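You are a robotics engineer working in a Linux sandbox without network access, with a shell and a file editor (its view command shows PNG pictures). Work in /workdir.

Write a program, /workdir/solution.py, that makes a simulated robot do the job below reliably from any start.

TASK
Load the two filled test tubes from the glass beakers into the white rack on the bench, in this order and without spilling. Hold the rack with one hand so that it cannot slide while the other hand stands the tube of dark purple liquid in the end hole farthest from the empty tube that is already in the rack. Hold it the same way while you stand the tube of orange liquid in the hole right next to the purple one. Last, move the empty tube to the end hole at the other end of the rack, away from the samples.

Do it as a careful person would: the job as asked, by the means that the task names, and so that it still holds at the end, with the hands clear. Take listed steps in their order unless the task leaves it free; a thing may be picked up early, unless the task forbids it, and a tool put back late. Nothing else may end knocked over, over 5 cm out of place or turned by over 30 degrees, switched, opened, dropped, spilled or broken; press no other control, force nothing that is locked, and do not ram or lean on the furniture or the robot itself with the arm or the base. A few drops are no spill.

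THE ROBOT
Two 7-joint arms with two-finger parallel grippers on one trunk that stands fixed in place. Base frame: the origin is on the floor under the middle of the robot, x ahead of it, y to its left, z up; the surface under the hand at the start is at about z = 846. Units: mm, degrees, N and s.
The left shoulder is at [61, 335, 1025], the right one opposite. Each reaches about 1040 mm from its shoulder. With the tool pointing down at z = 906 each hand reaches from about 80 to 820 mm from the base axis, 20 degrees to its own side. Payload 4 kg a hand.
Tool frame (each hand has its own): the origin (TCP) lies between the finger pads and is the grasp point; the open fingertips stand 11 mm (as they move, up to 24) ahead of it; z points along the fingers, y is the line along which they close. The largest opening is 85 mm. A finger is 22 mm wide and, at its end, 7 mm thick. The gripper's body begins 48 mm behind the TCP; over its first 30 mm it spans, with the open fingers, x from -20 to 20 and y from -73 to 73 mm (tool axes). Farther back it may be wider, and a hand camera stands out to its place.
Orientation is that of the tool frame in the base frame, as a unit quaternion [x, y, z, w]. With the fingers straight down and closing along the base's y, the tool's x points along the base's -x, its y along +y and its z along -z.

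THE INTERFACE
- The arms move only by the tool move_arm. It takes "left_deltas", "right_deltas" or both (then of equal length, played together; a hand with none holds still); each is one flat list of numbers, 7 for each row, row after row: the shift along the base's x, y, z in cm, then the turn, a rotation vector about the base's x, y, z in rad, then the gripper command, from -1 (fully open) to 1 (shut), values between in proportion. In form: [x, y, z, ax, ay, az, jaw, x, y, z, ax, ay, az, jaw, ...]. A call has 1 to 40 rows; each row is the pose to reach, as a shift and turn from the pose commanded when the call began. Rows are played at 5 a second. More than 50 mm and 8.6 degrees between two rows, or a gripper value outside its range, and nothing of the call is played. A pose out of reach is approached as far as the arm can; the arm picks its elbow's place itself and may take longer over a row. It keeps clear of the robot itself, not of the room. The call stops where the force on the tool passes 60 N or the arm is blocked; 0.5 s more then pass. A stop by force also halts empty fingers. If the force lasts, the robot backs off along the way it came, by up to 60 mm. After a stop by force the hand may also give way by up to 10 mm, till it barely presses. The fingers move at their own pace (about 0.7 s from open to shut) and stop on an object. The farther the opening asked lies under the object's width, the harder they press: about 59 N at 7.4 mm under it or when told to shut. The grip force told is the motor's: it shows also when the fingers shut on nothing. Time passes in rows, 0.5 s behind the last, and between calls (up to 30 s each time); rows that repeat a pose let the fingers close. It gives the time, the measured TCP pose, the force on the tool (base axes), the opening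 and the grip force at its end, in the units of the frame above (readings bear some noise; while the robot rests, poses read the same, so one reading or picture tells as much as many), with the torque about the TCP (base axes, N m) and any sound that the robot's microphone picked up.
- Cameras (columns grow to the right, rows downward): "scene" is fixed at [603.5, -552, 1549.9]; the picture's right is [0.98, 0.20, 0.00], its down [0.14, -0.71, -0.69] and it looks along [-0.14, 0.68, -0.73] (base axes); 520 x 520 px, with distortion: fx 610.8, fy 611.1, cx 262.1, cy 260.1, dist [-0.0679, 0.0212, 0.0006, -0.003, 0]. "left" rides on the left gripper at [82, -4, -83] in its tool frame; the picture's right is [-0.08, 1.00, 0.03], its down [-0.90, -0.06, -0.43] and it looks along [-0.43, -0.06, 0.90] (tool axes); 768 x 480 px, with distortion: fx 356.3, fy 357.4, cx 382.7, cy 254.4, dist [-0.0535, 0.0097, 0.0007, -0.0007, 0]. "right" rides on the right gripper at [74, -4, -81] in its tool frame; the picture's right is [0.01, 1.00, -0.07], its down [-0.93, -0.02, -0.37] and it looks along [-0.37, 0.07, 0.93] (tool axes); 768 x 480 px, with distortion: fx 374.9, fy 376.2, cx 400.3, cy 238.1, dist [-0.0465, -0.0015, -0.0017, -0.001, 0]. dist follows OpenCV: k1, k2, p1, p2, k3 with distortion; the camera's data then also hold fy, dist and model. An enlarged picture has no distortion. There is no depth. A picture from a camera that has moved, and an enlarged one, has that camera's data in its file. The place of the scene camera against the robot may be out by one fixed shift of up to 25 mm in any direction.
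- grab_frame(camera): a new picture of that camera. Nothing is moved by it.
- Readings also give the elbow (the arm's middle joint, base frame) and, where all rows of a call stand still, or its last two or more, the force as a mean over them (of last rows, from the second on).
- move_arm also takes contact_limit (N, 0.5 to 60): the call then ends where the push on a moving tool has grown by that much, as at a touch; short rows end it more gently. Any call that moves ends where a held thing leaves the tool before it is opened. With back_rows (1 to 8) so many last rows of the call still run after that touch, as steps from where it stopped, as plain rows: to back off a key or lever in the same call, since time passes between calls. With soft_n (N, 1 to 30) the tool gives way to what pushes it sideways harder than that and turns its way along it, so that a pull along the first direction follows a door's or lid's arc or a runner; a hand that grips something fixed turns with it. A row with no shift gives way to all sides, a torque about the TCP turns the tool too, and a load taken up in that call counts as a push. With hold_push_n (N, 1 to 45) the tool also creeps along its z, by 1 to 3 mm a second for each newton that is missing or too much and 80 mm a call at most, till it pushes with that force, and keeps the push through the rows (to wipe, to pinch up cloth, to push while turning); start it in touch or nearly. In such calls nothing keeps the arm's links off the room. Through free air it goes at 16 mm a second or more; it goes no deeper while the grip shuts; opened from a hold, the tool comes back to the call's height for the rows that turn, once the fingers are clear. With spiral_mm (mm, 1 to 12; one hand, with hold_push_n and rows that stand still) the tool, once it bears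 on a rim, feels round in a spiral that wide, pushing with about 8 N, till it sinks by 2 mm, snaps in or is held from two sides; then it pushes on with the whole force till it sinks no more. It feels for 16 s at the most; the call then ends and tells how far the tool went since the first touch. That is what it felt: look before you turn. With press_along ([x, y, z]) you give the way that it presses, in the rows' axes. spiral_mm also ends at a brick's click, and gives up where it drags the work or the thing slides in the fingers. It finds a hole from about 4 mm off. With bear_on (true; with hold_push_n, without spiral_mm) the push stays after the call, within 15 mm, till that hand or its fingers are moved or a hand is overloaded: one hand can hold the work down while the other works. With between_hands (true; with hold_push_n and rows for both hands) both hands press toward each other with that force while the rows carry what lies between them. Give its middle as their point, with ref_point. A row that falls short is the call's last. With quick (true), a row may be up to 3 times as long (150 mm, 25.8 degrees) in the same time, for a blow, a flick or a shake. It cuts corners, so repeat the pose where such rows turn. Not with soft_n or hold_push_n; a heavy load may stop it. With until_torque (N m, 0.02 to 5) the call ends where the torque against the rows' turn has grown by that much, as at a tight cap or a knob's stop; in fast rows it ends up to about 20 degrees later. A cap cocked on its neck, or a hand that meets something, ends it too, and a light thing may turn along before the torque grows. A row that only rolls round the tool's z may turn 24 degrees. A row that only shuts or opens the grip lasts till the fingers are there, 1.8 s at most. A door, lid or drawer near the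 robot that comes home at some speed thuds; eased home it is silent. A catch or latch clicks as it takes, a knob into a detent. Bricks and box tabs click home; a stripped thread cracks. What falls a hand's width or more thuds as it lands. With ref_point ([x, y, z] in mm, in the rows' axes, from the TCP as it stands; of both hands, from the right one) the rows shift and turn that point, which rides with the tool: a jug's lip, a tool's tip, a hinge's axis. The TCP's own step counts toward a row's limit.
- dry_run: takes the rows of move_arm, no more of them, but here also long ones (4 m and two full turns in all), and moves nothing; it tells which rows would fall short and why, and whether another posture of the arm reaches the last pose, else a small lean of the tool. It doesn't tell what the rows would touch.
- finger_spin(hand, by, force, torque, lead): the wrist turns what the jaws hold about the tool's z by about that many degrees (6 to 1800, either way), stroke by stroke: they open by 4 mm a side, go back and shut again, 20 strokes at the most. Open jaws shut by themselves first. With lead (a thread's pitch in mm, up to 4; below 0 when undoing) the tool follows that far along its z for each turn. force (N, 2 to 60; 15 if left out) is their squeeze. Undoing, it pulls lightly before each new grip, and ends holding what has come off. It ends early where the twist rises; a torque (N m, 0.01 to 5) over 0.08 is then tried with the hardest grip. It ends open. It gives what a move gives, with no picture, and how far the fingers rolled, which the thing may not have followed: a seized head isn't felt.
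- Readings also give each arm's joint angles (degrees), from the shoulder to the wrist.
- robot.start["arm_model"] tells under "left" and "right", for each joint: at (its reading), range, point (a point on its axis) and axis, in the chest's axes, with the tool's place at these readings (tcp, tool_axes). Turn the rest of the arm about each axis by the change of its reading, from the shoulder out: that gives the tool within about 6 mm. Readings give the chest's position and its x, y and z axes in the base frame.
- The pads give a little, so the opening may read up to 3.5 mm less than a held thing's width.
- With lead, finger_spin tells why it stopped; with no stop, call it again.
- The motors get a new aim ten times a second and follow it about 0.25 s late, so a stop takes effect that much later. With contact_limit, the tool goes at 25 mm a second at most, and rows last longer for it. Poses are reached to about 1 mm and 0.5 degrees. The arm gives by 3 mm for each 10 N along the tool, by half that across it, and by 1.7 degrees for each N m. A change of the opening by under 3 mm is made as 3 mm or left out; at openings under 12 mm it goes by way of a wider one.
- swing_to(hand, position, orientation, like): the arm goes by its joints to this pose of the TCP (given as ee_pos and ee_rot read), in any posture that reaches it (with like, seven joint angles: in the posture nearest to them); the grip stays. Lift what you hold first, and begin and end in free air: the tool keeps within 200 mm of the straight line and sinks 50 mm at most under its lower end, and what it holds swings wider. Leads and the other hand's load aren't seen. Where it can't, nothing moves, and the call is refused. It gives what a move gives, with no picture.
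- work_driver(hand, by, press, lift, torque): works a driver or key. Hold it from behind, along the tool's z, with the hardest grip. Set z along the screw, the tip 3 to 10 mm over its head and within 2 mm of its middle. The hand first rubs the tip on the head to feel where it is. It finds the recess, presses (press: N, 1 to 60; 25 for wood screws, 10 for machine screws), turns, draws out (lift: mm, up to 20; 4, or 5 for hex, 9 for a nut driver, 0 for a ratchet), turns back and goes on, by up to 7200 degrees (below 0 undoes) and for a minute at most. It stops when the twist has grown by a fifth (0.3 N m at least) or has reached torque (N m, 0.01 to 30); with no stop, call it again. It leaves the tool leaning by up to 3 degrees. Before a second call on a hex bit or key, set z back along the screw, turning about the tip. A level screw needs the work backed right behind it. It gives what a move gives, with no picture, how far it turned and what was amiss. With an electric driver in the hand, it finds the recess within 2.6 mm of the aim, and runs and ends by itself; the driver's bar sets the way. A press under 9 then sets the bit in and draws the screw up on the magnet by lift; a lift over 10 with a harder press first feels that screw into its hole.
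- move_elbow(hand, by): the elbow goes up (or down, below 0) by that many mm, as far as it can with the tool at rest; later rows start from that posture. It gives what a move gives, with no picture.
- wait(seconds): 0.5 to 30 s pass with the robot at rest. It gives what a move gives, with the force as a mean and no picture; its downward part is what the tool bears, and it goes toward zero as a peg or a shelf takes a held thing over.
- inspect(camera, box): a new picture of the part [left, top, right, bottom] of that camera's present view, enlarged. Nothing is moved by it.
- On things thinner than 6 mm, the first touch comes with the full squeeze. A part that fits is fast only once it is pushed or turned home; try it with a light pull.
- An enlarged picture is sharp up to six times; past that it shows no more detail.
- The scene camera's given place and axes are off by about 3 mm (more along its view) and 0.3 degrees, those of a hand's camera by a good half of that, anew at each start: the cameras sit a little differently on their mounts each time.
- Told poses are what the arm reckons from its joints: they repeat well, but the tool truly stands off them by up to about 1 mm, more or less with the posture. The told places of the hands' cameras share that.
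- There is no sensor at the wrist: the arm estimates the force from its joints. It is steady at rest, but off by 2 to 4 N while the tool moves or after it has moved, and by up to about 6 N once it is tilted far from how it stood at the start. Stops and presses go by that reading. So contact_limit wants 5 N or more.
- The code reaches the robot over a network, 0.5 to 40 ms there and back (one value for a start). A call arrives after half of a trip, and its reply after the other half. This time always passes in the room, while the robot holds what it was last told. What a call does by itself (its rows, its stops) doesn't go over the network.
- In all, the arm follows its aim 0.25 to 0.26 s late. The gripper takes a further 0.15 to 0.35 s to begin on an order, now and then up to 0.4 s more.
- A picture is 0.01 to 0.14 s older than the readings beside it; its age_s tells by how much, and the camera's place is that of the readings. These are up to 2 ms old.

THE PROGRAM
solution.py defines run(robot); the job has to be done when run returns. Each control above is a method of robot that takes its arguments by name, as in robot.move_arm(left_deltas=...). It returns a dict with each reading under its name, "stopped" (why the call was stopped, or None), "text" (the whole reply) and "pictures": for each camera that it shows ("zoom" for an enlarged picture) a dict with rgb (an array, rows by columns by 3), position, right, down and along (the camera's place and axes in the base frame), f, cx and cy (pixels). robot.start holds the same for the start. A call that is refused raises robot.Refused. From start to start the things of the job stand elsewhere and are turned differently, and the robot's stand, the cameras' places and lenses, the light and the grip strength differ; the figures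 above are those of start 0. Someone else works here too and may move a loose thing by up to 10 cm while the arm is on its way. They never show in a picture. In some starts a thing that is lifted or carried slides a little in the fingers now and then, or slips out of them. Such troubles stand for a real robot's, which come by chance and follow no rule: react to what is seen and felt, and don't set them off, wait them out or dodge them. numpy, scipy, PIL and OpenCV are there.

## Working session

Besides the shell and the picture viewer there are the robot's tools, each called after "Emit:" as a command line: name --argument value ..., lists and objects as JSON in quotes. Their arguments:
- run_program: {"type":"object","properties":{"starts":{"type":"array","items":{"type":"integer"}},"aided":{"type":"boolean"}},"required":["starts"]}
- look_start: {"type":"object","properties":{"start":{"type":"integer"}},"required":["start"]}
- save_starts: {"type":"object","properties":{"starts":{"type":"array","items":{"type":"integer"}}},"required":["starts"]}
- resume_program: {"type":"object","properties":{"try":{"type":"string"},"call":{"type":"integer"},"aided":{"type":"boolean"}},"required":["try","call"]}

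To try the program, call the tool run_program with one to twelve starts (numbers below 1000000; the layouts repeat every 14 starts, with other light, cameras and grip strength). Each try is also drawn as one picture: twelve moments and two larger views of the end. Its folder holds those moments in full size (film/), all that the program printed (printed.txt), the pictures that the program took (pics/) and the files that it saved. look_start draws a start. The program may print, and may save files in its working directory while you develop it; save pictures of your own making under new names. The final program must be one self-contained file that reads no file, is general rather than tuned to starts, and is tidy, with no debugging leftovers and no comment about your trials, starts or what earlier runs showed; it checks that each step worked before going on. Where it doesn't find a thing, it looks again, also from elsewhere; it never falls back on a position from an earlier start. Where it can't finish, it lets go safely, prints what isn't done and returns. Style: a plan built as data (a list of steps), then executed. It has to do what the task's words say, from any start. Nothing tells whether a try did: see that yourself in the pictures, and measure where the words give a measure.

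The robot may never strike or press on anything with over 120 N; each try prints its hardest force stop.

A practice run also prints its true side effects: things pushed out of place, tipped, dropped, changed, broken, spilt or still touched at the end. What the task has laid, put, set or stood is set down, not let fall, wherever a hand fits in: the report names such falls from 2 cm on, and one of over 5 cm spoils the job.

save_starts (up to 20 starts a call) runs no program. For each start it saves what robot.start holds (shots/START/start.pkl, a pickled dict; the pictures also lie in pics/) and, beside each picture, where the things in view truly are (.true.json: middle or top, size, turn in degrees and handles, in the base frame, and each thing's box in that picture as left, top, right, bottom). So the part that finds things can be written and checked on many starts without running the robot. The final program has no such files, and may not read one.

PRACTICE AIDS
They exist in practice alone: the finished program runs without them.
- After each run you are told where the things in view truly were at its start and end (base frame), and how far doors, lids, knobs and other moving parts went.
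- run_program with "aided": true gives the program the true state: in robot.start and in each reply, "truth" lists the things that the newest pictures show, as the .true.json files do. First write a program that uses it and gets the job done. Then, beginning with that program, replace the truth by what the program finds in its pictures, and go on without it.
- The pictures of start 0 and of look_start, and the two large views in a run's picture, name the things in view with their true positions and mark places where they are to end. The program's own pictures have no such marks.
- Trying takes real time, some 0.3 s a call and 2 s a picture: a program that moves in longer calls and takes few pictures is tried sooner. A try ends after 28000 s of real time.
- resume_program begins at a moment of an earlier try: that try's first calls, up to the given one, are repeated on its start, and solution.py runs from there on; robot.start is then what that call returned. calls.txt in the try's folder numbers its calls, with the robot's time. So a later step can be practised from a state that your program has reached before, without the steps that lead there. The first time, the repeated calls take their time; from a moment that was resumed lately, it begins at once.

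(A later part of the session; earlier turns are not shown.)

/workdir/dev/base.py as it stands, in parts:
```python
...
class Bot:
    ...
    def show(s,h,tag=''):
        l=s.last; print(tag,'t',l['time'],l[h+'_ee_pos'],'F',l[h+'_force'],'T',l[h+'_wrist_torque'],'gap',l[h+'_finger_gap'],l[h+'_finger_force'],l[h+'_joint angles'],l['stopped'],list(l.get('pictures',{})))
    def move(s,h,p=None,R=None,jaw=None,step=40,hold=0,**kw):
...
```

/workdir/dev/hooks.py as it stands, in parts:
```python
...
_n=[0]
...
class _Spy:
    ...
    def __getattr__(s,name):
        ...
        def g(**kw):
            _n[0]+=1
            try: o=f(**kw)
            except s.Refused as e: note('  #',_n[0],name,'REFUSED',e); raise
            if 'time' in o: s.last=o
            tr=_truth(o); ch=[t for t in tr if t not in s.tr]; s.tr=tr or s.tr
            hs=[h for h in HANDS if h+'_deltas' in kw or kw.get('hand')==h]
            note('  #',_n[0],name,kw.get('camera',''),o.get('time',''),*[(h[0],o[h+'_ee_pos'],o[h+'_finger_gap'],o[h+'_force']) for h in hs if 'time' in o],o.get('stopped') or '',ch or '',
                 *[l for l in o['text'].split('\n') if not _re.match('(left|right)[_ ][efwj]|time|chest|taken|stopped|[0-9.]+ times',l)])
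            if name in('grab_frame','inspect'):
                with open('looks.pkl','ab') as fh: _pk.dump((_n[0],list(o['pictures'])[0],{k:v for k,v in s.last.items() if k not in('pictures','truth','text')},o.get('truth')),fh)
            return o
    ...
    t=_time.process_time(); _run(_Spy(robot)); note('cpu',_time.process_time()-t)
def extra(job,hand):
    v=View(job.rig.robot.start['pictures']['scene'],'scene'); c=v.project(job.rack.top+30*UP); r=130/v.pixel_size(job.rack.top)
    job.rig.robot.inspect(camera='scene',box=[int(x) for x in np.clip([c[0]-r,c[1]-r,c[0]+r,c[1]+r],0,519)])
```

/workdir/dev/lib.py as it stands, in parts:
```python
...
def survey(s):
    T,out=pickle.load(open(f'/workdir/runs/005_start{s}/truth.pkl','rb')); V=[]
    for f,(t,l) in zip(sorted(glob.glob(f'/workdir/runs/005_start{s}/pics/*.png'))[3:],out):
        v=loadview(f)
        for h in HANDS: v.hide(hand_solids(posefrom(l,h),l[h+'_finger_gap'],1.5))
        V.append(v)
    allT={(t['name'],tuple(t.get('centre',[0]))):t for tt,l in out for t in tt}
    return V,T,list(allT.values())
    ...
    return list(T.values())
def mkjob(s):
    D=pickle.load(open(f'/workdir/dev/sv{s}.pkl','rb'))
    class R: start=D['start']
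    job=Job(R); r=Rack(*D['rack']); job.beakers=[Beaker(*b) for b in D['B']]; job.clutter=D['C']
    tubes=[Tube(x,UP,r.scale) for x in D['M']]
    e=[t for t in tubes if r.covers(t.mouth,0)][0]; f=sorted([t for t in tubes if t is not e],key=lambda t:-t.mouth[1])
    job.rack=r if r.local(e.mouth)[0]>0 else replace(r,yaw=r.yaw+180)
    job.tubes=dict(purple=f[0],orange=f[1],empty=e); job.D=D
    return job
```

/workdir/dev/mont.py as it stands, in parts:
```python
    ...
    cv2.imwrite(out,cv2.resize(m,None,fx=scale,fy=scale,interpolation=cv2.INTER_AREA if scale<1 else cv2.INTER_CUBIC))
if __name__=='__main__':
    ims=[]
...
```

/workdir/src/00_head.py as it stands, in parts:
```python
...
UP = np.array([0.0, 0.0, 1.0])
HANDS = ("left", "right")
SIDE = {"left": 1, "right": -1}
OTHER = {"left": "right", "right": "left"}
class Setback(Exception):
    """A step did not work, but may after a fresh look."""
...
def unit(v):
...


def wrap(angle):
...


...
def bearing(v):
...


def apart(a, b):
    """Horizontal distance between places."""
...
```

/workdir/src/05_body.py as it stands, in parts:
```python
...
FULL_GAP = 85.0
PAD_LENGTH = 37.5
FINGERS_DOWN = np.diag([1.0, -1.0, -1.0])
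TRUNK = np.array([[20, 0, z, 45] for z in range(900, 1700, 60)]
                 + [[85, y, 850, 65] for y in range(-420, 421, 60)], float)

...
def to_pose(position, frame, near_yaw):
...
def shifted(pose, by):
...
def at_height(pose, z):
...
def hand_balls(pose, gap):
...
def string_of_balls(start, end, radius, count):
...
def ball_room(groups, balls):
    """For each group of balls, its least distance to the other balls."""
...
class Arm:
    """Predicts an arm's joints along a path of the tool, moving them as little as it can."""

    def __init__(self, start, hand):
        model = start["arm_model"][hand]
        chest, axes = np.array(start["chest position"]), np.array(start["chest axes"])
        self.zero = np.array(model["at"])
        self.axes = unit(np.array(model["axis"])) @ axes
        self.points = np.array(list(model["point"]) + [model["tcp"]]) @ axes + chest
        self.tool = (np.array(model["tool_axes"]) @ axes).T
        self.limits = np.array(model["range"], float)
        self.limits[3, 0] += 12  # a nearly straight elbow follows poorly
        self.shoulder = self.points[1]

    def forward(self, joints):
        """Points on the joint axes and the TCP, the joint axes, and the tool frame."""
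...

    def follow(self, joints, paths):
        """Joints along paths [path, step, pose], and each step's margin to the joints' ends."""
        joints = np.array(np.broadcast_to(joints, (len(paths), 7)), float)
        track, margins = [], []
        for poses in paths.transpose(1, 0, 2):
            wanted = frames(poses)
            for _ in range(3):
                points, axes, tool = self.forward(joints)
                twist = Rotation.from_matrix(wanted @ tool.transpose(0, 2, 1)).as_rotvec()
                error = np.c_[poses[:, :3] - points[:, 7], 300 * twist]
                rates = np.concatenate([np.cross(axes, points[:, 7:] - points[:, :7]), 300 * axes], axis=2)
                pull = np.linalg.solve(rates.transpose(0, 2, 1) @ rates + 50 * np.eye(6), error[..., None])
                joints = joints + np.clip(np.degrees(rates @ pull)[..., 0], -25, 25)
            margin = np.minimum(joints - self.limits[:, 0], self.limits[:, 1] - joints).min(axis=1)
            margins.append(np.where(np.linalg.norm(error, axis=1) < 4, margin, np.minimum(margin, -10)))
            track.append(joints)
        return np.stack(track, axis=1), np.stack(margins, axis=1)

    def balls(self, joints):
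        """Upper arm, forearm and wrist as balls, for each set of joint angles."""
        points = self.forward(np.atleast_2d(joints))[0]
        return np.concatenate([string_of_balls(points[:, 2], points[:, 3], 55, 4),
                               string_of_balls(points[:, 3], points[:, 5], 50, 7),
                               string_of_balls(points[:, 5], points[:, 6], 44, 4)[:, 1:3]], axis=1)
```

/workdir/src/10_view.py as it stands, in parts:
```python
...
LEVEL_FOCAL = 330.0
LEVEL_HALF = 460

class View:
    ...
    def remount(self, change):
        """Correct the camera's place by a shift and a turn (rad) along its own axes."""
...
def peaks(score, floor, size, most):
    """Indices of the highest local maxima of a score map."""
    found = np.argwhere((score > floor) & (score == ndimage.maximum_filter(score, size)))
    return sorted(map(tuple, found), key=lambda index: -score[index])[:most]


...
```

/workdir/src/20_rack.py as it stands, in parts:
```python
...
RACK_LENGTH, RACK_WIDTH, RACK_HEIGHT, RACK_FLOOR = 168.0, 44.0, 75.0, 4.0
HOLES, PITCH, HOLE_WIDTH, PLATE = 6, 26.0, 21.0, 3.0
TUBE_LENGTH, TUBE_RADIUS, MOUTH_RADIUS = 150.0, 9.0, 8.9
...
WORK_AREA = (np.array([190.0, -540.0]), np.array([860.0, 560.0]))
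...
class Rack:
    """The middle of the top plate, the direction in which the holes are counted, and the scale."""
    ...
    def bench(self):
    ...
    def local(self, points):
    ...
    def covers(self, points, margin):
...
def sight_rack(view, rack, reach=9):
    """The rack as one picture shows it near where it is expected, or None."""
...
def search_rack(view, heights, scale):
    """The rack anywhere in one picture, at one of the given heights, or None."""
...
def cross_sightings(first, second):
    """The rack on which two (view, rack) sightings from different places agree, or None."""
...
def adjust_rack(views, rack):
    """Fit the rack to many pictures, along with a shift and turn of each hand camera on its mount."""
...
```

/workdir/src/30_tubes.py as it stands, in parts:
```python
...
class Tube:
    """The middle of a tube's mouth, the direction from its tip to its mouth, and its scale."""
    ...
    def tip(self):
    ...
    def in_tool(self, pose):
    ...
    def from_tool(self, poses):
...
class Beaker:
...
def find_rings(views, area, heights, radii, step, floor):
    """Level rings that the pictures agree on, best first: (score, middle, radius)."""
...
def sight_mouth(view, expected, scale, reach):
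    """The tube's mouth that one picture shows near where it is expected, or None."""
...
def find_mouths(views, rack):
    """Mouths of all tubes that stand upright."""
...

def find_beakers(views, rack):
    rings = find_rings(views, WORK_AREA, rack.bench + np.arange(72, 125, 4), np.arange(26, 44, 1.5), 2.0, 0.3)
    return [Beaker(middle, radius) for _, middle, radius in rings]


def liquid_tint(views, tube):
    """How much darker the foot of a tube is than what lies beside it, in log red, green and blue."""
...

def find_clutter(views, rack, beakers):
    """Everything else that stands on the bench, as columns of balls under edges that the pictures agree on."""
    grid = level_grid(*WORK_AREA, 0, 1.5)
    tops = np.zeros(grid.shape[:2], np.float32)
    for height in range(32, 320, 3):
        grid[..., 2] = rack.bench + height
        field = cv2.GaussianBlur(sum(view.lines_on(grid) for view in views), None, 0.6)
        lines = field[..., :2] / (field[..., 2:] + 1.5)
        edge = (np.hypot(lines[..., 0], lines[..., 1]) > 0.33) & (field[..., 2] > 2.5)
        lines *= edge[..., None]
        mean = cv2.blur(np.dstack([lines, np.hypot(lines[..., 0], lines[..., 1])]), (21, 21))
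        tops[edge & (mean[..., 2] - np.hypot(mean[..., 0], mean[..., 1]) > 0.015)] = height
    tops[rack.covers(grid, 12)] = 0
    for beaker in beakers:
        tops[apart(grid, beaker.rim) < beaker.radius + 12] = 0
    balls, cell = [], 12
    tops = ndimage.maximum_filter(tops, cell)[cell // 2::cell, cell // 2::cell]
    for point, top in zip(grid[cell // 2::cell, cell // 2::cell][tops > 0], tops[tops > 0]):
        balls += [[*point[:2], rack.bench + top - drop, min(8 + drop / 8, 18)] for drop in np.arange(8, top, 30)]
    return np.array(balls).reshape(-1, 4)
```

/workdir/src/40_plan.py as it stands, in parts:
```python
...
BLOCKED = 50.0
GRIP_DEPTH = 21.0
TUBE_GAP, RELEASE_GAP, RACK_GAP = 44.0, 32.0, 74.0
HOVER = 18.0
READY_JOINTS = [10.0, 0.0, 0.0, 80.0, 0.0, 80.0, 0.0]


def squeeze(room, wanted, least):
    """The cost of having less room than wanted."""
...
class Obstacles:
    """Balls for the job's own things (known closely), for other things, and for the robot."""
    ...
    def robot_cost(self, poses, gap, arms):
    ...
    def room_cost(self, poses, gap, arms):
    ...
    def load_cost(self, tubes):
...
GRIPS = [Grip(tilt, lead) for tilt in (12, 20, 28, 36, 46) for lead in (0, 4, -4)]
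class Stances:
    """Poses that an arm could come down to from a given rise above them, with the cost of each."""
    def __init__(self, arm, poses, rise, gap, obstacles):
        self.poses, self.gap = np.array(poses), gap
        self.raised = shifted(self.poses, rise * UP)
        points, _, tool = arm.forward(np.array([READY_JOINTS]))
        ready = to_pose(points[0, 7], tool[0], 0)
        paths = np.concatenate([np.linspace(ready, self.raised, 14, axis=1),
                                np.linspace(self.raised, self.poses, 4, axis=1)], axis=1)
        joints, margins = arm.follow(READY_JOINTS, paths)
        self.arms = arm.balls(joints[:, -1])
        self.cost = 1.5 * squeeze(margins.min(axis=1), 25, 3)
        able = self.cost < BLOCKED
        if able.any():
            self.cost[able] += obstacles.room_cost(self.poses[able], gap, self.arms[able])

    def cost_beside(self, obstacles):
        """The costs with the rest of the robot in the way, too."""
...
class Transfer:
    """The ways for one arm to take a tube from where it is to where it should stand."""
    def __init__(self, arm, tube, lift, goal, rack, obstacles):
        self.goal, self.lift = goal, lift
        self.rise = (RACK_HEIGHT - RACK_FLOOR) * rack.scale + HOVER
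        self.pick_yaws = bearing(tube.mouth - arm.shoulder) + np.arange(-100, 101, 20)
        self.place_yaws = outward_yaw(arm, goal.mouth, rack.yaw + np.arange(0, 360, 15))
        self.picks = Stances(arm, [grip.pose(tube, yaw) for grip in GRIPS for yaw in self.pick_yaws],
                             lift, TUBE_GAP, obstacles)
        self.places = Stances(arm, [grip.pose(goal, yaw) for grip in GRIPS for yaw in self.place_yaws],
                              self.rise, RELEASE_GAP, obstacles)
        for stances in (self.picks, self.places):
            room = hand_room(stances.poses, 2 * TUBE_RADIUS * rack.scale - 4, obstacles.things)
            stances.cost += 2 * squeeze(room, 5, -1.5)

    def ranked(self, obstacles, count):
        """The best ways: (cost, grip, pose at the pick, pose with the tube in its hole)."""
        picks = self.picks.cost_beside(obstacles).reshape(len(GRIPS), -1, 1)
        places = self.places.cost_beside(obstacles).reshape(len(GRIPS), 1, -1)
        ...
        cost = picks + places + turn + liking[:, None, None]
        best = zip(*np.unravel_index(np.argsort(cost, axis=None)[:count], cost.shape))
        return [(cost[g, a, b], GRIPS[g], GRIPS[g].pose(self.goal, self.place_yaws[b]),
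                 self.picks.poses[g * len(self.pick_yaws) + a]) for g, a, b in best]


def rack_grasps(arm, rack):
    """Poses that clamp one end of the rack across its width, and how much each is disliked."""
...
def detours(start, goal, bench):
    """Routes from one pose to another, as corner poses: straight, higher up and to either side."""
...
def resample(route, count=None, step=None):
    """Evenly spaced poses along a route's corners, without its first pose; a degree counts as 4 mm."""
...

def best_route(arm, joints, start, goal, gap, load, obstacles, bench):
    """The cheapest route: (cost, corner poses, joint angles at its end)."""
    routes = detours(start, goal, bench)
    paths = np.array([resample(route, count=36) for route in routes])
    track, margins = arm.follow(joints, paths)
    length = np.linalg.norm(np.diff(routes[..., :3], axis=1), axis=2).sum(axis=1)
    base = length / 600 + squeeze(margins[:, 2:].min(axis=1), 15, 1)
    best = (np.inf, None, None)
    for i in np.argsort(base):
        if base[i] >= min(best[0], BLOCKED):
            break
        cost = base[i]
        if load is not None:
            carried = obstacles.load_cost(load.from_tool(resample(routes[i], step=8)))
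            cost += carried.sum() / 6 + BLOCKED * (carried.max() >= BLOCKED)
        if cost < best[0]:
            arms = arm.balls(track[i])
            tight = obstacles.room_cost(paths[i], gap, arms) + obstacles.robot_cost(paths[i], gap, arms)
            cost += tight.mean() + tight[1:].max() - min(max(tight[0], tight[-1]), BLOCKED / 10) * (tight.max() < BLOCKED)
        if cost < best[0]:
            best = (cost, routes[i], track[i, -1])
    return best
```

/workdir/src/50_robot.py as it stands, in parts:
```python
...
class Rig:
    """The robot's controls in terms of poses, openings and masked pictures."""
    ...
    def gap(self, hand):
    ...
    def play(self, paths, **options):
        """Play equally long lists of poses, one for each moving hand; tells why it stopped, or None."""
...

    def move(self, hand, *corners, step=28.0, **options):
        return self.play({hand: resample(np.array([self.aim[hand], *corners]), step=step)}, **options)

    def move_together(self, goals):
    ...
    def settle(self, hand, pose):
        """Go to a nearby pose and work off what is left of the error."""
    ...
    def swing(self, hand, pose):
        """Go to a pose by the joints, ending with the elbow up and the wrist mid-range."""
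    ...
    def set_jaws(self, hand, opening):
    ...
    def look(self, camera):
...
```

View /workdir/dev/m0.png

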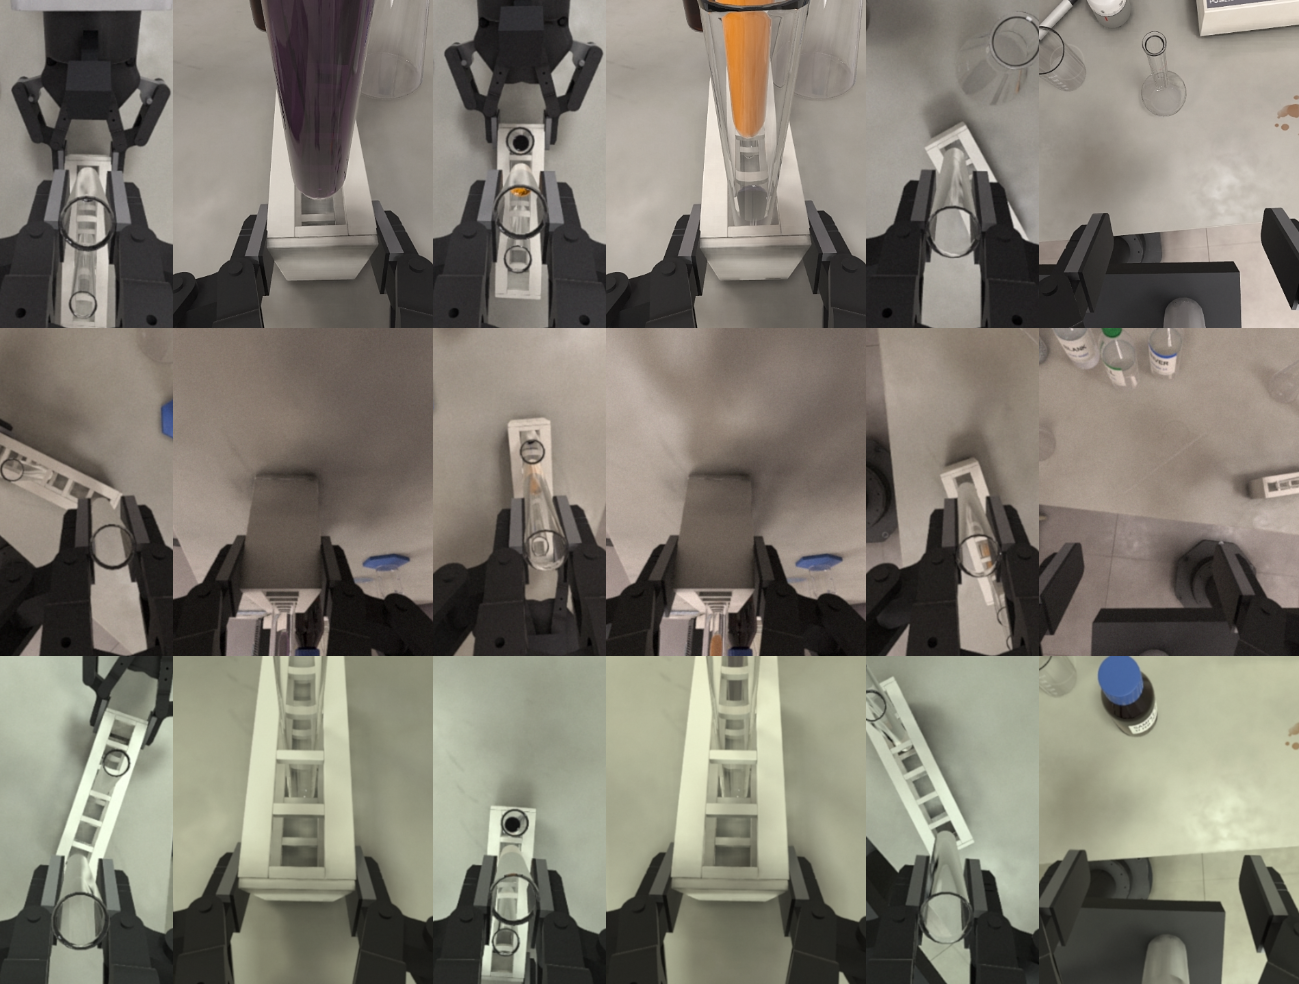

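```bash
cd /workdir && python3 - <<'EOF'
import re
def sub(f,a,b):
    s=open(f).read(); assert s.count(a)==1,(f,a,s.count(a)); open(f,'w').write(s.replace(a,b))
def tail(f,a,b):
    s=open(f).read(); open(f,'w').write(s[:s.index(a)]+b)
f='src/05_body.py'
sub(f,'"""Predicts an arm\'s joints along a path of the tool, moving them as little as it can."""','"""Predicts an arm\'s joints along a path of the tool, with the elbow kept up."""')
sub(f,"""        self.limits[3, 0] += 12  # a nearly straight elbow follows poorly
""","""        self.limits[[3, 5], 0] = 12  # a nearly straight elbow or wrist follows poorly
""")
sub(f,"""        track, margins = [], []
""","""        arm_roll = np.broadcast_to(np.eye(7)[:, 2:3], (len(paths), 7, 1))
        track, margins = [], []
""")
sub(f,"""                error = np.c_[poses[:, :3] - points[:, 7], 300 * twist]
                rates = np.concatenate([np.cross(axes, points[:, 7:] - points[:, :7]), 300 * axes], axis=2)
                pull = np.linalg.solve(rates.transpose(0, 2, 1) @ rates + 50 * np.eye(6), error[..., None])
""","""                error = np.c_[poses[:, :3] - points[:, 7], 300 * twist, -300 * np.radians(joints[:, 2])]
                rates = np.dstack([np.cross(axes, points[:, 7:] - points[:, :7]), 300 * axes, 300 * arm_roll])
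                pull = np.linalg.solve(rates.transpose(0, 2, 1) @ rates + 50 * np.eye(7), error[..., None])
""")
sub(f,'''    def balls(self, joints):
        """Upper''','''    def elbow_lean(self, joints):
        """How far the elbow lies beside the upright plane through shoulder and wrist."""
        elbow, wrist = self.forward(joints[None])[0][0, [3, 5]] - self.points[0]
        return abs(elbow @ unit(np.cross(UP, wrist)))

    def balls(self, joints):
        """Upper''')
f='src/30_tubes.py'
tail(f,"    balls, cell = [], 12\n",'''    edges = np.c_[grid[tops > 0][:, :2], rack.bench + tops[tops > 0]]
    edges = edges[np.argsort(-edges[:, 2])]
    balls = []
    for drop in [2, 12] + list(range(30, 300, 24)):
        radius = min(4 + drop / 7, 16)
        highest = np.unique(edges[:, :2] // (1.8 * radius), axis=0, return_index=True)[1]
        balls += [[x, y, z - drop, radius] for x, y, z in edges[highest] if z - drop > rack.bench + 25]
    return np.array(balls).reshape(-1, 4)


''')
sub(f,'''def find_beakers(views, rack):
    rings = find_rings(views, WORK_AREA, rack.bench + np.arange(72, 125, 4), np.arange(26, 44, 1.5), 2.0, 0.3)
    return [Beaker(middle, radius) for _, middle, radius in rings]
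''','''def find_beakers(views, rack):
    rings = find_rings(views, WORK_AREA, rack.bench + np.arange(76, 121, 4), np.arange(26, 45, 2), 2.5, 0.3)
    return [Beaker(middle, radius) for _, middle, radius in rings]
''')
sub('src/10_view.py','''    found = np.argwhere((score > floor) & (score == ndimage.maximum_filter(score, size)))
''','''    found = np.argwhere((score > floor) & (score == cv2.dilate(score, np.ones((size, size)))))
''')
sub('src/10_view.py','LEVEL_HALF = 460','LEVEL_HALF = 520')
f='src/40_plan.py'
sub(f,"TUBE_GAP, RELEASE_GAP, RACK_GAP = 44.0, 32.0, 74.0\nHOVER = 18.0\n","TUBE_GAP, RELEASE_GAP, RACK_SLACK = 44.0, 32.0, 18.0\nHOVER, APPROACH = 18.0, 68.0\n")
sub(f,"self.pick_yaws = bearing(tube.mouth - arm.shoulder) + np.arange(-100, 101, 20)","self.pick_yaws = np.arange(-90, 91, 15)")
sub(f,'''        """The best ways: (cost, grip, pose at the pick, pose with the tube in its hole)."""''','''        """The best ways: (cost, grip, pose at the pick, pose with the tube in its place)."""''')
sub(f,'''        return [(cost[g, a, b], GRIPS[g], GRIPS[g].pose(self.goal, self.place_yaws[b]),
                 self.picks.poses[g * len(self.pick_yaws) + a]) for g, a, b in best]''','''        return [(cost[g, a, b], GRIPS[g], self.picks.poses[g * len(self.pick_yaws) + a],
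                 self.places.poses[g * len(self.place_yaws) + b]) for g, a, b in best]''')
tail(f,"def best_route",'''def best_route(arm, joints, start, goal, gap, load, obstacles, bench):
    """The cheapest clear route as corner poses, or None. Things may be moved, so high routes are preferred."""
    routes = detours(start, goal, bench)
    paths = np.array([resample(route, count=56) for route in routes])
    track, margins = arm.follow(joints, paths)
    lowest = paths[..., 2] - 25 if load is None else load.from_tool(paths).tip[..., 2]
    low_travel = (apart(paths[:, 1:], paths[:, :-1]) * (lowest[:, 1:] < bench + 190)).sum(axis=1)
    length = np.linalg.norm(np.diff(routes[..., :3], axis=1), axis=2).sum(axis=1)
    costs = length / 600 + low_travel / 200 + squeeze(margins[:, 2:].min(axis=1), 20, 1)
    best, least = None, BLOCKED
    for i in np.argsort(costs):
        if costs[i] >= least:
            break
        arms = arm.balls(track[i])
        tight = obstacles.room_cost(paths[i], gap, arms) + obstacles.robot_cost(paths[i], gap, arms)
        if load is not None:
            tight += obstacles.load_cost(load.from_tool(paths[i]))
        cost = costs[i] + tight.mean() * length[i] / 100 + tight.max() / 2
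        if cost < least and tight[1:].max() < BLOCKED:
            best, least = routes[i], cost
    return best


''')
f='src/50_robot.py'
sub(f,'''    def move(self, hand, *corners, step=28.0, **options):
        return self.play({hand: resample(np.array([self.aim[hand], *corners]), step=step)}, **options)
''','''    def move(self, hand, goal, step=28.0, **options):
        return self.play({hand: resample(np.array([self.aim[hand], goal]), step=step)}, **options)

    def follow(self, hand, route, step):
        """Go along a route in stages, bringing the elbow back up between them."""
        path = np.concatenate([resample(route[i:i + 2], step=step) for i in range(len(route) - 1)])
        for stage in np.array_split(path, 1 + len(path) // 11):
            stopped = self.play({hand: stage})
            if stopped:
                return stopped
            self.raise_elbow(hand)
        return None

    def raise_elbow(self, hand):
        for _ in range(2):
            if self.arms[hand].elbow_lean(self.joints(hand)) > 45:
                self.readings = self.robot.move_elbow(hand=hand, by=300)
                self.aim[hand] = self.pose(hand)
''')
EOF
cat > src/60_job.py <<'EOF'
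# ---------------------------------------------------------------- what is where

GOAL_HOLES = {"purple": 0, "orange": 1, "empty": HOLES - 1}
SAMPLES = ("purple", "orange")


class Scene:
    """What is known of the things on the bench. A tube that is in a hand is not among them."""

    def __init__(self):
        self.rack = None
        self.tubes = {}
        self.holes = {}
        self.beakers = []
        self.clutter = np.zeros((0, 4))

    def seat(self, hole):
        """A tube as it stands in a hole."""
        return Tube(np.r_[self.rack.hole(hole)[:2], self.rack.mouth_height], UP, self.rack.scale)

    def hole_of(self, tube):
        hole = min(range(HOLES), key=lambda index: apart(self.rack.hole(index), tube.mouth))
        return hole if apart(self.rack.hole(hole), tube.mouth) < PITCH / 2 else None

    def beaker_of(self, tube):
        return next((beaker for beaker in self.beakers if apart(beaker.rim, tube.tip) < beaker.radius), None)

    def in_place(self, name):
        return self.holes.get(name) == GOAL_HOLES[name]

    def move_rack(self, rack):
        """Take over a new place of the rack, counting its holes the same way as before."""
        turn = wrap(2 * (rack.yaw - self.rack.yaw)) / 2 if self.rack else 0
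        self.rack = replace(rack, yaw=(self.rack or rack).yaw + turn)
        self.tubes.update({name: self.seat(hole) for name, hole in self.holes.items()})

    def read(self, views):
        """Find the tubes, tell them apart, and map everything else."""
        first = not self.tubes
        self.beakers = find_beakers(views, self.rack)
        named, unnamed = {}, []
        for tube in (Tube(mouth, UP, self.rack.scale) for mouth in find_mouths(views, self.rack)):
            known = [name for name, hole in self.holes.items() if hole == self.hole_of(tube)]
            name = liquid_name(liquid_tint(views, tube)) if self.beaker_of(tube) else next(iter(known), None)
            note('tube',tube.mouth,name,liquid_tint(views, tube))
            if name:
                named.setdefault(name, tube)
            elif not first or self.hole_of(tube) is not None:
                unnamed.append(tube)
        missing = [name for name in GOAL_HOLES if name not in named]
        if len(missing) == len(unnamed) == 1:
            named[missing[0]] = unnamed[0]
        elif missing:
            raise Setback(f"the {' and the '.join(missing)} tube could not be found")
        if first and self.rack.local(named["empty"].mouth)[0] < 0:
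            self.rack = replace(self.rack, yaw=self.rack.yaw + 180)
        self.tubes = named
        self.holes = {name: self.hole_of(tube) for name, tube in named.items() if self.hole_of(tube) is not None}
        self.beakers = list(filter(None, map(self.beaker_of, named.values())))
        self.clutter = find_clutter(views, self.rack, self.beakers)

    def obstacles(self, robot, without=None, besides=()):
        things = {name: tube.balls() for name, tube in self.tubes.items()} | {"rack": self.rack.balls()}
        things.pop(without, None)
        beakers = [beaker.balls() for beaker in self.beakers]
        return Obstacles(np.concatenate([*things.values(), *beakers, *besides]), self.clutter, robot)

    def transfer(self, arm, name):
        """The ways for an arm to bring a tube to its hole, with the tubes that come before it in theirs."""
        tube, hole = self.tubes[name], GOAL_HOLES[name]
        edge = self.beaker_of(tube).rim[2] if self.beaker_of(tube) else self.rack.z
        earlier = [self.seat(other).balls() for other in GOAL_HOLES.values() if other < hole]
        return Transfer(arm, tube, edge + HOVER + 6 - tube.tip[2], self.seat(hole), self.rack,
                        self.obstacles(TRUNK, name, earlier))

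    def holds(self, arms):
        """The ways to hold the rack that leave the other hand room for the samples, best first: (hand, pose)."""
        names = [name for name in SAMPLES if not self.in_place(name)]
        width = RACK_WIDTH * self.rack.scale
        lanes = [string_of_balls(top + 25 * UP, top + 180 * UP, 14, 12)
                 for top in (self.rack.hole(GOAL_HOLES[name]) for name in names)]
        obstacles, options = self.obstacles(TRUNK, "rack", lanes), []
        for hand in HANDS:
            transfers = [self.transfer(arms[OTHER[hand]], name) for name in names]
            poses, dislike = rack_grasps(arms[hand], self.rack)
            stances = Stances(arms[hand], poses, APPROACH, width + RACK_SLACK, obstacles)
            for pose, arm, cost in zip(poses, stances.arms, stances.cost_beside(obstacles) + dislike):
                if cost < BLOCKED:
                    beside = replace(obstacles, robot=np.concatenate([hand_balls(pose, width), arm, TRUNK]))
                    options.append((cost + sum(way.ranked(beside, 1)[0][0] for way in transfers), hand, pose))
        options.sort(key=lambda option: option[0])
        note('holds',*options[:3])
        return [(hand, pose) for cost, hand, pose in options if cost < BLOCKED]


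# ---------------------------------------------------------------- the steps

SAFE_HEIGHT = 1230.0
SURVEY_RISE = 355.0
# Where the hands look from, in pairs: x, y, yaw and tilt of the left and of the right hand.
STATIONS = [((400, 230, -10, 28), (370, -190, 12, 28)),
            ((340, 90, -35, 36), (420, -340, -5, 38)),
            ((530, 60, 10, 30), (520, -340, 30, 28)),
            ((600, 220, -50, 28), (610, -190, 50, 28)),
            ((680, 110, -20, 46), (650, -190, 10, 46)),
            ((660, 310, 0, 46), (680, -30, 5, 46)),
            ((540, 350, -5, 28), (580, -50, 5, 32)),
            ((460, 340, 20, 34), (440, -70, 45, 42))]


def station_poses(station, z):
    return {hand: np.array([x, y, z, yaw, tilt, 0.0]) for hand, (x, y, yaw, tilt) in zip(HANDS, station)}


def rest_pose(hand, z):
    return np.array([430, 330 * SIDE[hand], z, 0, 12, 0.0])


class Job:
    """The steps that the plan is made of. Each checks its work and raises Setback if that failed."""

    def __init__(self, robot):
        self.rig = Rig(robot)
        self.scene = Scene()
        self.holder = None
        self.loads = dict.fromkeys(HANDS)

    def route(self, hand, start, goal, gap, load=None, without=None):
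        rig, scene = self.rig, self.scene
        return best_route(rig.arms[hand], start, goal, gap, load,
                          scene.obstacles(rig.balls(OTHER[hand]), without), scene.rack.bench)

    def travel(self, hand, goal):
        """Take a hand, with what it holds, to a pose by a clear route."""
        rig, load = self.rig, self.loads[hand]
        route = self.route(hand, rig.aim[hand], goal, max(rig.opening[hand], 2 * TUBE_RADIUS), load)
        note('route',hand,None if route is None else route.round())
        if route is None:
            raise Setback(f"there is no clear route for the {hand} hand")
        stopped = rig.follow(hand, route, step=20.0 if load else 28.0)
        if stopped or np.abs(rig.pose(hand) - goal).max() > 6:
            raise Setback(f"the {hand} hand did not arrive")

    def rest(self, hand):
        pose = rest_pose(hand, self.scene.rack.bench + SURVEY_RISE)
        if np.abs(self.rig.pose(hand) - pose).max() > 6:
            self.travel(hand, pose)

    def get_ready(self):
        rig = self.rig
        rig.move_together({hand: at_height(rig.aim[hand], SAFE_HEIGHT) for hand in HANDS})
        for hand in HANDS:
            rig.swing(hand, rest_pose(hand, SAFE_HEIGHT))
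            rig.opening[hand] = FULL_GAP

    def find_rack(self):
        """Look from high up until two pictures agree on the rack, which also tells the bench's height."""
        sightings = []
        for station in STATIONS:
            self.rig.move_together(station_poses(station, SAFE_HEIGHT))
            for view in map(self.rig.look, HANDS):
                seen = search_rack(view, view.origin[2] - np.geomspace(310, 660, 20), 1.0)
                for earlier in sightings if seen else ():
                    rack = cross_sightings((view, seen), earlier)
                    if rack:
                        return self.scene.move_rack(rack)
                sightings += [(view, seen)] if seen else []
        raise Setback("the rack could not be found")

    def survey(self):
        rig, scene, views = self.rig, self.scene, []
        height = scene.rack.bench + SURVEY_RISE
        for station in STATIONS:
            rig.move_together(station_poses(station, height))
            views += [rig.look(hand) for hand in HANDS]
        rig.move_together({hand: rest_pose(hand, height) for hand in HANDS})
        for hand in HANDS:
            rig.swing(hand, rest_pose(hand, height))
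        scene.rack, mounts = adjust_rack(views, scene.rack)
        for view in views:
            view.remount(mounts[view.camera])
        rig.mounts = {hand: rig.mounts[hand] + mounts[hand] for hand in HANDS}
        note('survey',scene.rack,mounts)
        scene.read(views)
        note(scene.beakers); dump(self)

    def resight_rack(self, view):
        """Whether a picture shows the rack about where it should be; follows it if it has shifted."""
        rack = self.scene.rack
        seen = sight_rack(view, rack)
        note('seen',seen)
        if seen and max(apart(seen.hole(end), rack.hole(end)) for end in (0, HOLES - 1)) > 2:
            self.scene.move_rack(seen)
        return bool(seen)

    def rack_is_held(self):
        return bool(self.holder) and abs(self.rig.gap(self.holder) + 1 - RACK_WIDTH * self.scene.rack.scale) < 3.5

    def hold_rack(self, name):
        if self.rack_is_held():
            return
        rig, scene = self.rig, self.scene
        width = RACK_WIDTH * scene.rack.scale
        for hand, grasp in scene.holds(rig.arms):
            if self.route(hand, rig.aim[hand], shifted(grasp, APPROACH * UP), width + RACK_SLACK) is not None:
                break
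        else:
            raise Setback("there is no room to hold the rack")
        rig.opening[hand] = width + RACK_SLACK
        self.travel(hand, shifted(grasp, APPROACH * UP))
        planned = scene.rack
        if not self.resight_rack(rig.look(hand)):
            raise Setback("the rack is not where it was")
        grasp = np.r_[scene.rack.place(planned.local(grasp[:3])), grasp[3:] + [scene.rack.yaw - planned.yaw, 0, 0]]
        rig.move(hand, shifted(grasp, 45 * UP), step=10.0)
        if rig.move(hand, grasp, step=5.0, contact_limit=12):
            raise Setback("the hand met something on its way to the rack")
        rig.settle(hand, grasp)
        self.holder = hand
        rig.set_jaws(hand, width - 7)
        if not self.rack_is_held():
            raise Setback("the rack is not in the grip")
        rig.look(hand)

    def let_go_of_rack(self):
        hand, self.holder = self.holder, None
        if hand:
            self.rest(OTHER[hand])
            self.rig.set_jaws(hand, RACK_WIDTH * self.scene.rack.scale + RACK_SLACK)
            self.rig.move(hand, shifted(self.rig.aim[hand], APPROACH * UP), step=12.0)
            self.rest(hand)

    def choose_way(self, name):
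        """The best hand, grip and poses for moving a tube, among those with clear routes."""
        rig, scene, ways = self.rig, self.scene, []
        for hand in HANDS:
            if hand != self.holder:
                transfer = scene.transfer(rig.arms[hand], name)
                ways += [(*way, hand, transfer) for way in transfer.ranked(scene.obstacles(rig.balls(OTHER[hand])), 8)]
        for cost, grip, pick, place, hand, transfer in sorted(ways, key=lambda way: way[0]):
            note('way',name,cost,grip,pick,place,hand)
            legs = [(rig.aim[hand], shifted(pick, APPROACH * UP), TUBE_GAP),
                    (shifted(pick, transfer.lift * UP), shifted(place, transfer.rise * UP), 2 * TUBE_RADIUS,
                     scene.tubes[name].in_tool(pick), name)]
            if cost < BLOCKED and all(self.route(hand, *leg) is not None for leg in legs):
                return hand, grip, pick, place, transfer
        raise Setback(f"there is no room to move the {name} tube")

    def check_grip(self, hand):
        if abs(self.rig.gap(hand) - 2 * TUBE_RADIUS * self.scene.rack.scale) > 4:
            self.loads[hand] = None
            raise Setback("the tube is not in the grip")

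    def stand_tube(self, name):
        rig, scene = self.rig, self.scene
        hand, grip, pick, place, transfer = self.choose_way(name)
        tube = scene.tubes[name]
        rig.opening[hand] = TUBE_GAP
        self.travel(hand, shifted(pick, APPROACH * UP))
        mouth = sight_mouth(rig.look(hand), tube.mouth, tube.scale, 12)
        note('mouth',mouth,tube.mouth)
        if mouth is None:
            raise Setback(f"the {name} tube is not where it was")
        tube = replace(tube, mouth=mouth)
        pick = grip.pose(tube, pick[3])
        rig.move(hand, shifted(pick, 50 * UP), step=10.0)
        if rig.move(hand, pick, step=5.0, contact_limit=8):
            raise Setback("the hand met something on its way to the tube")
        rig.settle(hand, pick)
        if sight_mouth(rig.look(hand), tube.mouth, tube.scale, 5) is None:
            raise Setback(f"the {name} tube is not between the fingers")
        rig.set_jaws(hand, 0.0)
        self.check_grip(hand)
        rig.look(hand)
        held = tube.in_tool(rig.pose(hand))
        self.loads[hand] = held = Tube(held.mouth * [1, 0, 1], unit(held.axis * [1, 0, 1]), held.scale)
        note('held',held)
        del scene.tubes[name]
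        scene.holes.pop(name, None)
        stopped = rig.move(hand, shifted(pick, transfer.lift * UP), step=12.0)
        rig.look(hand)
        self.check_grip(hand)
        self.travel(hand, shifted(place, transfer.rise * UP))
        self.resight_rack(rig.look(hand))
        hole = scene.rack.hole(GOAL_HOLES[name])
        hover = shifted(place, hole + HOVER * UP - held.from_tool(place).tip)
        rig.settle(hand, hover)
        rig.move(hand, shifted(hover, -(transfer.rise + 6) * UP), step=4.0, contact_limit=8)
        short = held.from_tool(rig.pose(hand)).mouth[2] - scene.rack.mouth_height
        note('short',short)
        if short > 18:
            raise Setback("the tube did not go in")
        rig.set_jaws(hand, RELEASE_GAP)
        self.loads[hand] = None
        scene.tubes[name] = scene.seat(GOAL_HOLES[name])
        rig.move(hand, shifted(rig.aim[hand], APPROACH * UP), step=12.0)
        mouth = sight_mouth(rig.look(hand), scene.tubes[name].mouth, tube.scale, 9)
        note('placed',mouth, scene.tubes[name].mouth)
        if mouth is None:
            raise Setback(f"the {name} tube is not seen in its hole")
        scene.holes[name] = GOAL_HOLES[name]

    def clear_hands(self):
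        for hand in HANDS:
            self.rest(hand)


PLAN = [
    ("raise the hands", Job.get_ready, ()),
    ("find the rack", Job.find_rack, ()),
    ("find the tubes", Job.survey, ()),
    ("hold the rack", Job.hold_rack, ("purple",)),
    ("stand the purple tube in the far end hole", Job.stand_tube, ("purple",)),
    ("keep holding the rack", Job.hold_rack, ("orange",)),
    ("stand the orange tube next to it", Job.stand_tube, ("orange",)),
    ("let go of the rack", Job.let_go_of_rack, ()),
    ("move the empty tube to the other end hole", Job.stand_tube, ("empty",)),
    ("take the hands away", Job.clear_hands, ()),
]


def run(robot):
    job = Job(robot)
    for title, step, arguments in PLAN:
        try:
            note('==',title)
            step(job, *arguments)
        except Setback as e:
            note('FAIL',e); print("not done:", title, e)
            for c in ('left','right','scene'): job.rig.look(c)
            return
EOF
python3 - <<'EOF'
def sub(f,a,b):
    s=open(f).read(); assert s.count(a)==1,(f,a,s.count(a)); open(f,'w').write(s.replace(a,b))
f='/workdir/src/05_body.py'
sub(f,'''    def follow(self, joints, paths):
        """Joints along paths [path, step, pose], and each step's margin to the joints' ends."""
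        joints = np.array(np.broadcast_to(joints, (len(paths), 7)), float)
''','''    def follow(self, paths):
        """Joints along paths [path, step, pose], and each step's margin to the joints' ends."""
        joints, steps = np.tile(READY_JOINTS, (len(paths), 1)), paths.shape[1]
        points, _, tool = self.forward(joints[:1])
        lead_in = np.linspace(to_pose(points[0, 7], tool[0], 0), paths[:, 0], 10, axis=1)
''')
sub(f,"for poses in paths.transpose(1, 0, 2):","for poses in np.hstack([lead_in, paths]).transpose(1, 0, 2):")
sub(f,"return np.stack(track, axis=1), np.stack(margins, axis=1)","return np.stack(track[-steps:], axis=1), np.stack(margins[-steps:], axis=1)")
sub(f,"FINGERS_DOWN = np.diag([1.0, -1.0, -1.0])\n","FINGERS_DOWN = np.diag([1.0, -1.0, -1.0])\nREADY_JOINTS = [0.0, 0.0, 0.0, 85.0, 0.0, 80.0, 0.0]\n")
f='/workdir/src/40_plan.py'
sub(f,"READY_JOINTS = [10.0, 0.0, 0.0, 80.0, 0.0, 80.0, 0.0]\n","")
sub(f,'''        points, _, tool = arm.forward(np.array([READY_JOINTS]))
        ready = to_pose(points[0, 7], tool[0], 0)
        paths = np.concatenate([np.linspace(ready, self.raised, 14, axis=1),
                                np.linspace(self.raised, self.poses, 4, axis=1)], axis=1)
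        joints, margins = arm.follow(READY_JOINTS, paths)
''','''        joints, margins = arm.follow(np.stack([self.raised, self.poses], axis=1))
''')
sub(f,"def best_route(arm, joints, start","def best_route(arm, start")
sub(f,"arm.follow(joints, paths)","arm.follow(paths)")
sub('/workdir/src/30_tubes.py','def find_clutter','''def liquid_name(tint):
    """Orange takes much more blue than red out of the light; dark purple takes much of every colour."""
    if tint[2] - tint[0] > 0.22:
        return "orange"
    return "purple" if tint.min() > 0.17 else None


def find_clutter''')
s=open('/workdir/dev/hooks.py').read(); s=s[:s.index('def extra')]+'''def dump(job):
    s=job.scene; r=s.rack
    _pk.dump(dict(rack=(r.x,r.y,r.z,r.yaw,r.scale),m=job.rig.mounts,B=[(b.rim,b.radius) for b in s.beakers],M=[t.mouth for t in s.tubes.values()],C=s.clutter),open('scene%d.pkl'%_n[0],'wb'))
'''
s=s.replace("o[h+'_force']) for h","o[h+'_force'],[int(j) for j in o[h+'_joint angles']]) for h").replace("[efwj]","[efwjm]")
open('/workdir/dev/hooks.py','w').write(s)
s=open('/workdir/dev/lib.py').read(); s=s[:s.index('def mkjob')]+'''VERBOSE=[0]
def note(*a):
    if VERBOSE[0]: print(*[str(x).replace('\\n','').replace('np.float64','').replace('array','') for x in a])
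def dump(job): pass
'''
open('/workdir/dev/lib.py','w').write(s)
EOF
cd dev; (python3 s1.py 0 1 2 3 4 5 6 > o1.txt &  python3 s1.py 7 8 9 10 11 12 13 > o2.txt; wait); cat o1.txt o2.txt | cut -c1-100
```

```text
0 t 0.4 3.6 0.6 4.8 rack err [-0.14  0.39] -0.5 [177.0, 46.0, 79.0] 1.055 nB 4 2 M 3 [array([-0.24, 
1 t 0.3 3.4 0.5 4.9 rack err [-0.51 -0.62] -0.5 [156.0, 41.0, 70.0] 0.926 nB 2 2 M 3 [array([-0.13, 
2 t 0.2 3.4 0.6 5.2 rack err [-1.7   0.09] 0.2 [178.0, 47.0, 79.0] 1.059 nB 3 2 M 3 [array([0.47, 0.
3 t 1.4 3.6 0.5 4.8 rack err [-0.72 -0.15] -0.6 [176.0, 46.0, 78.0] 1.044 nB 3 2 M 3 [array([0.46, 0
4 t 0.2 3.5 0.5 4.7 rack err [ 1.25 -1.27] -0.3 [155.0, 41.0, 69.0] 0.924 nB 2 2 M 3 [array([-0.05, 
5 t 0.3 3.5 0.5 4.7 rack err [-0.31  0.05] -1.5 [163.0, 43.0, 73.0] 0.971 nB 3 2 M 3 [array([-0.1 , 
6 t 0.2 3.4 0.5 4.5 rack err [-1.06  0.35] -0.9 [176.0, 46.0, 78.0] 1.044 nB 2 2 M 3 [array([0.42, 0
7 t 0.2 3.8 0.6 4.7 rack err [-1.23  0.31] 1.4 [180.0, 47.0, 80.0] 1.068 nB 3 2 M 3 [array([0.38, 0.
8 t 0.3 3.5 0.5 4.6 rack err [-0.94 -0.31] 2.1 [159.0, 42.0, 71.0] 0.943 nB 2 2 M 3 [array([0.42, 0.
9 t 0.2 3.5 0.5 4.8 rack err [-0.91 -0.99] -0.1 [177.0, 46.0, 79.0] 1.052 nB 2 2 M 3 [array([0.49, 0
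10 t 0.2 3.4 0.5 4.6 rack err [0.66 0.44] -1.6 [162.0, 42.0, 72.0] 0.964 nB 3 2 M 3 [array([0.52, 0.
11 t 0.2 3.6 0.5 4.6 rack err [-0.56  0.55] -2.4 [180.0, 47.0, 81.0] 1.071 nB 3 2 M 3 [array([0.5 , 
12 t 0.2 3.4 0.5 4.7 rack err [-0.37 -1.83] 1.1 [160.0, 42.0, 71.0] 0.951 nB 2 2 M 3 [array([-0.08, 
13 t 1.0 3.6 0.5 5.1 rack err [-0.03  1.19] -1.3 [178.0, 47.0, 79.0] 1.058 nB 3 2 M 3 [array([0.38, 
```

```bash
cd /workdir/dev && cat > fake.py <<'EOF'
import lib
from lib import *
class Fake:
    class Refused(Exception): pass
    def __init__(s,start):
        s.start=start; s.arms={h:Arm(start,h) for h in HANDS}; s.j={h:np.array(start[h+'_joint angles'],float) for h in HANDS}
        s.p={h:np.array(start[h+'_ee_pos'],float) for h in HANDS}; s.R={h:Rotation.from_quat(start[h+'_ee_rot']) for h in HANDS}
        s.gap=dict.fromkeys(HANDS,85.); s.marg=99; s.calls=0; s.el=0; s.block=0; s.room=99
    def ik(s,h,lock=False,n=4,null=0):
        a=s.arms[h]; j=s.j[h]
        for _ in range(n):
            P,A,T=a.forward(j[None]); P,A,T=P[0],A[0],T[0]
            e=np.r_[s.p[h]-P[7],300*(s.R[h]*Rotation.from_matrix(T).inv()).as_rotvec()]; J=np.c_[np.cross(A,P[7]-P[:7]),300*A].T
            if lock: e=np.r_[e,-300*np.radians(j[2])]; J=np.r_[J,300*np.eye(7)[2:3]]
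            j=j+np.clip(np.degrees(J.T@np.linalg.solve(J@J.T+50*np.eye(len(e)),e)),-20,20)
            if null:
                N=np.linalg.svd(J)[2][-1]; v=(np.cross(A[:3],P[3]-P[:3]).T@N[:3])
                if abs(v[2])>null: j=j+N*np.sign(v[2])*3
        s.j[h]=j; lim=np.array(s.start['arm_model'][h]['range']); s.marg=min(s.marg,(j-lim[:,0]).min(),(lim[:,1]-j).min())
    def out(s):
        s.calls+=1; o={'stopped':None}
        for h in HANDS: o.update({h+'_ee_pos':s.p[h].copy(),h+'_ee_rot':s.R[h].as_quat(),h+'_finger_gap':s.gap[h],h+'_joint angles':s.j[h].copy(),h+'_force':np.zeros(3),h+'_finger_force':40})
        return o
    def move_arm(s,**kw):
        for h in HANDS:
            if h+'_deltas' in kw:
                p,R=s.p[h].copy(),s.R[h]; last=np.zeros(7)
                for r in np.reshape(kw[h+'_deltas'],(-1,7)):
                    assert np.linalg.norm(r[:3]-last[:3])<5 and (Rotation.from_rotvec(r[3:6])*Rotation.from_rotvec(last[3:6]).inv()).magnitude()<0.15; last=r
                    s.p[h]=p+10*r[:3]; s.R[h]=Rotation.from_rotvec(r[3:6])*R; s.ik(h,n=2); g=(1-r[6])/2*85
                    s.gap[h]=18 if g<15 else g+6.5 if abs(g+7-s.block)<0.01 else g
                    B=s.arms[h].balls(s.j[h]); s.room=min(s.room,ball_room(B,np.r_[TRUNK,s.arms[OTHER[h]].balls(s.j[OTHER[h]])[0]])[0])
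        return s.out()
    def move_elbow(s,hand,by): s.ik(hand,n=40,null=8); s.ik(hand); s.el+=1; return s.out()
    def swing_to(s,hand,position,orientation,like):
        s.j[hand]=np.array(like,float); s.p[hand]=np.array(position); s.R[hand]=Rotation.from_quat(orientation); s.ik(hand,True,10); return s.out()
def mkjob(s,rng=None):
    D=pickle.load(open(f'/workdir/dev/sv{s}.pkl','rb')); R=Fake(D['start']); job=Job(R); sc=job.scene
    r=Rack(*D['rack']); sc.beakers=[Beaker(*b) for b in D['B']]; sc.clutter=D['C']
    tubes=[Tube(x,UP,r.scale) for x in D['M']]
    e=[t for t in tubes if r.covers(t.mouth,0)][0]; f=sorted([t for t in tubes if t is not e],key=lambda t:-t.mouth[1])
    sc.rack=r if r.local(e.mouth)[0]>0 else replace(r,yaw=r.yaw+180)
    while rng is not None:
        sc.rack=replace(r,x=rng.uniform(365,560),y=rng.uniform(-100,185),yaw=rng.uniform(-180,180))
        if all(apart(sc.rack.balls(),t['centre']).min()-9>max(t['size'][:2])/2+22 for t in D['T'] if 'size' in t and 'rack' not in t['name'] and 'tube' not in t['name']): break
    sc.tubes=dict(purple=f[0],orange=f[1],empty=sc.seat(3)); sc.holes={'empty':3}; R.block=RACK_WIDTH*r.scale
    for h in HANDS: job.rig.swing(h,rest_pose(h,r.bench+SURVEY_RISE))
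    R.marg=99
    return job,R
lib.sight_rack=lambda v,r,**k:r
lib.sight_mouth=lambda v,m,*a:m
Rig.look=lambda s,c:None
if __name__=='__main__':
    VERBOSE[0]=int(os.environ.get('V',0))
    for n in map(int,sys.argv[1:]):
        job,R=mkjob(n%14,np.random.default_rng(n) if n>=14 else None); t=time.time(); res='ok'; hold=None
        for title,step,a in PLAN[3:]:
            try: step(job,*a)
            except Setback as e: res='FAIL %s: %s'%(title,e); break
            if job.holder: hold=(job.holder,int(job.scene.rack.local(job.rig.aim[job.holder][:3])[0]),job.rig.aim[job.holder][3:5].round())
        r=job.scene.rack; print(n,n%14,'rack %.0f %.0f %.0f'%(r.x,r.y,wrap(r.yaw)),hold,'marg %.0f room %.0f calls %d el %d cpu %.0f'%(R.marg,R.room,R.calls,R.el,time.time()-t),res,flush=True)
EOF
export OMP_NUM_THREADS=1 OPENBLAS_NUM_THREADS=1; (python3 fake.py 0 1 2 3 4 5 6 > o1.txt 2>&1 &  python3 fake.py 7 8 9 10 11 12 13 > o2.txt 2>&1; wait); cat o1.txt o2.txt
```

```text
0 0 rack 479 -27 176 ('left', 81, array([-4., 40.])) marg 17 room 70 calls 55 el 1 cpu 10 ok
1 1 rack 442 151 33 ('left', 81, array([-147.,   40.])) marg 18 room 56 calls 61 el 1 cpu 11 ok
2 2 rack 401 45 -1 ('left', 80, array([-181.,   30.])) marg 5 room 70 calls 59 el 0 cpu 11 ok
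3 3 rack 477 67 81 ('right', -81, array([81., 60.])) marg 15 room 70 calls 58 el 1 cpu 11 ok
4 4 rack 470 45 100 ('left', 81, array([100., -35.])) marg 8 room 70 calls 60 el 0 cpu 11 ok
5 5 rack 437 81 116 ('left', 79, array([116., -15.])) marg 15 room 70 calls 60 el 1 cpu 11 ok
6 6 rack 420 38 129 ('left', 79, array([129., -15.])) marg 9 room 57 calls 58 el 0 cpu 10 ok
7 7 rack 462 -96 -155 ('left', 80, array([-155.,  -25.])) marg 14 room 51 calls 58 el 1 cpu 10 ok
8 8 rack 535 177 -18 None marg 99 room 99 calls 2 el 0 cpu 2 FAIL hold the rack: there is no room to hold the rack
9 9 rack 554 128 -99 ('left', -81, array([-99.,  60.])) marg 17 room 70 calls 60 el 1 cpu 10 ok
10 10 rack 394 20 -179 ('left', 80, array([ 1., 30.])) marg 13 room 47 calls 60 el 2 cpu 11 ok
11 11 rack 375 161 -98 ('left', -81, array([-98.,  60.])) marg 10 room 70 calls 63 el 2 cpu 11 ok
12 12 rack 537 175 -62 ('left', -81, array([118., -55.])) marg 9 room 70 calls 62 el 1 cpu 10 ok
13 13 rack 369 149 19 ('left', 80, array([-161.,   30.])) marg 15 room 70 calls 60 el 0 cpu 10 ok
```

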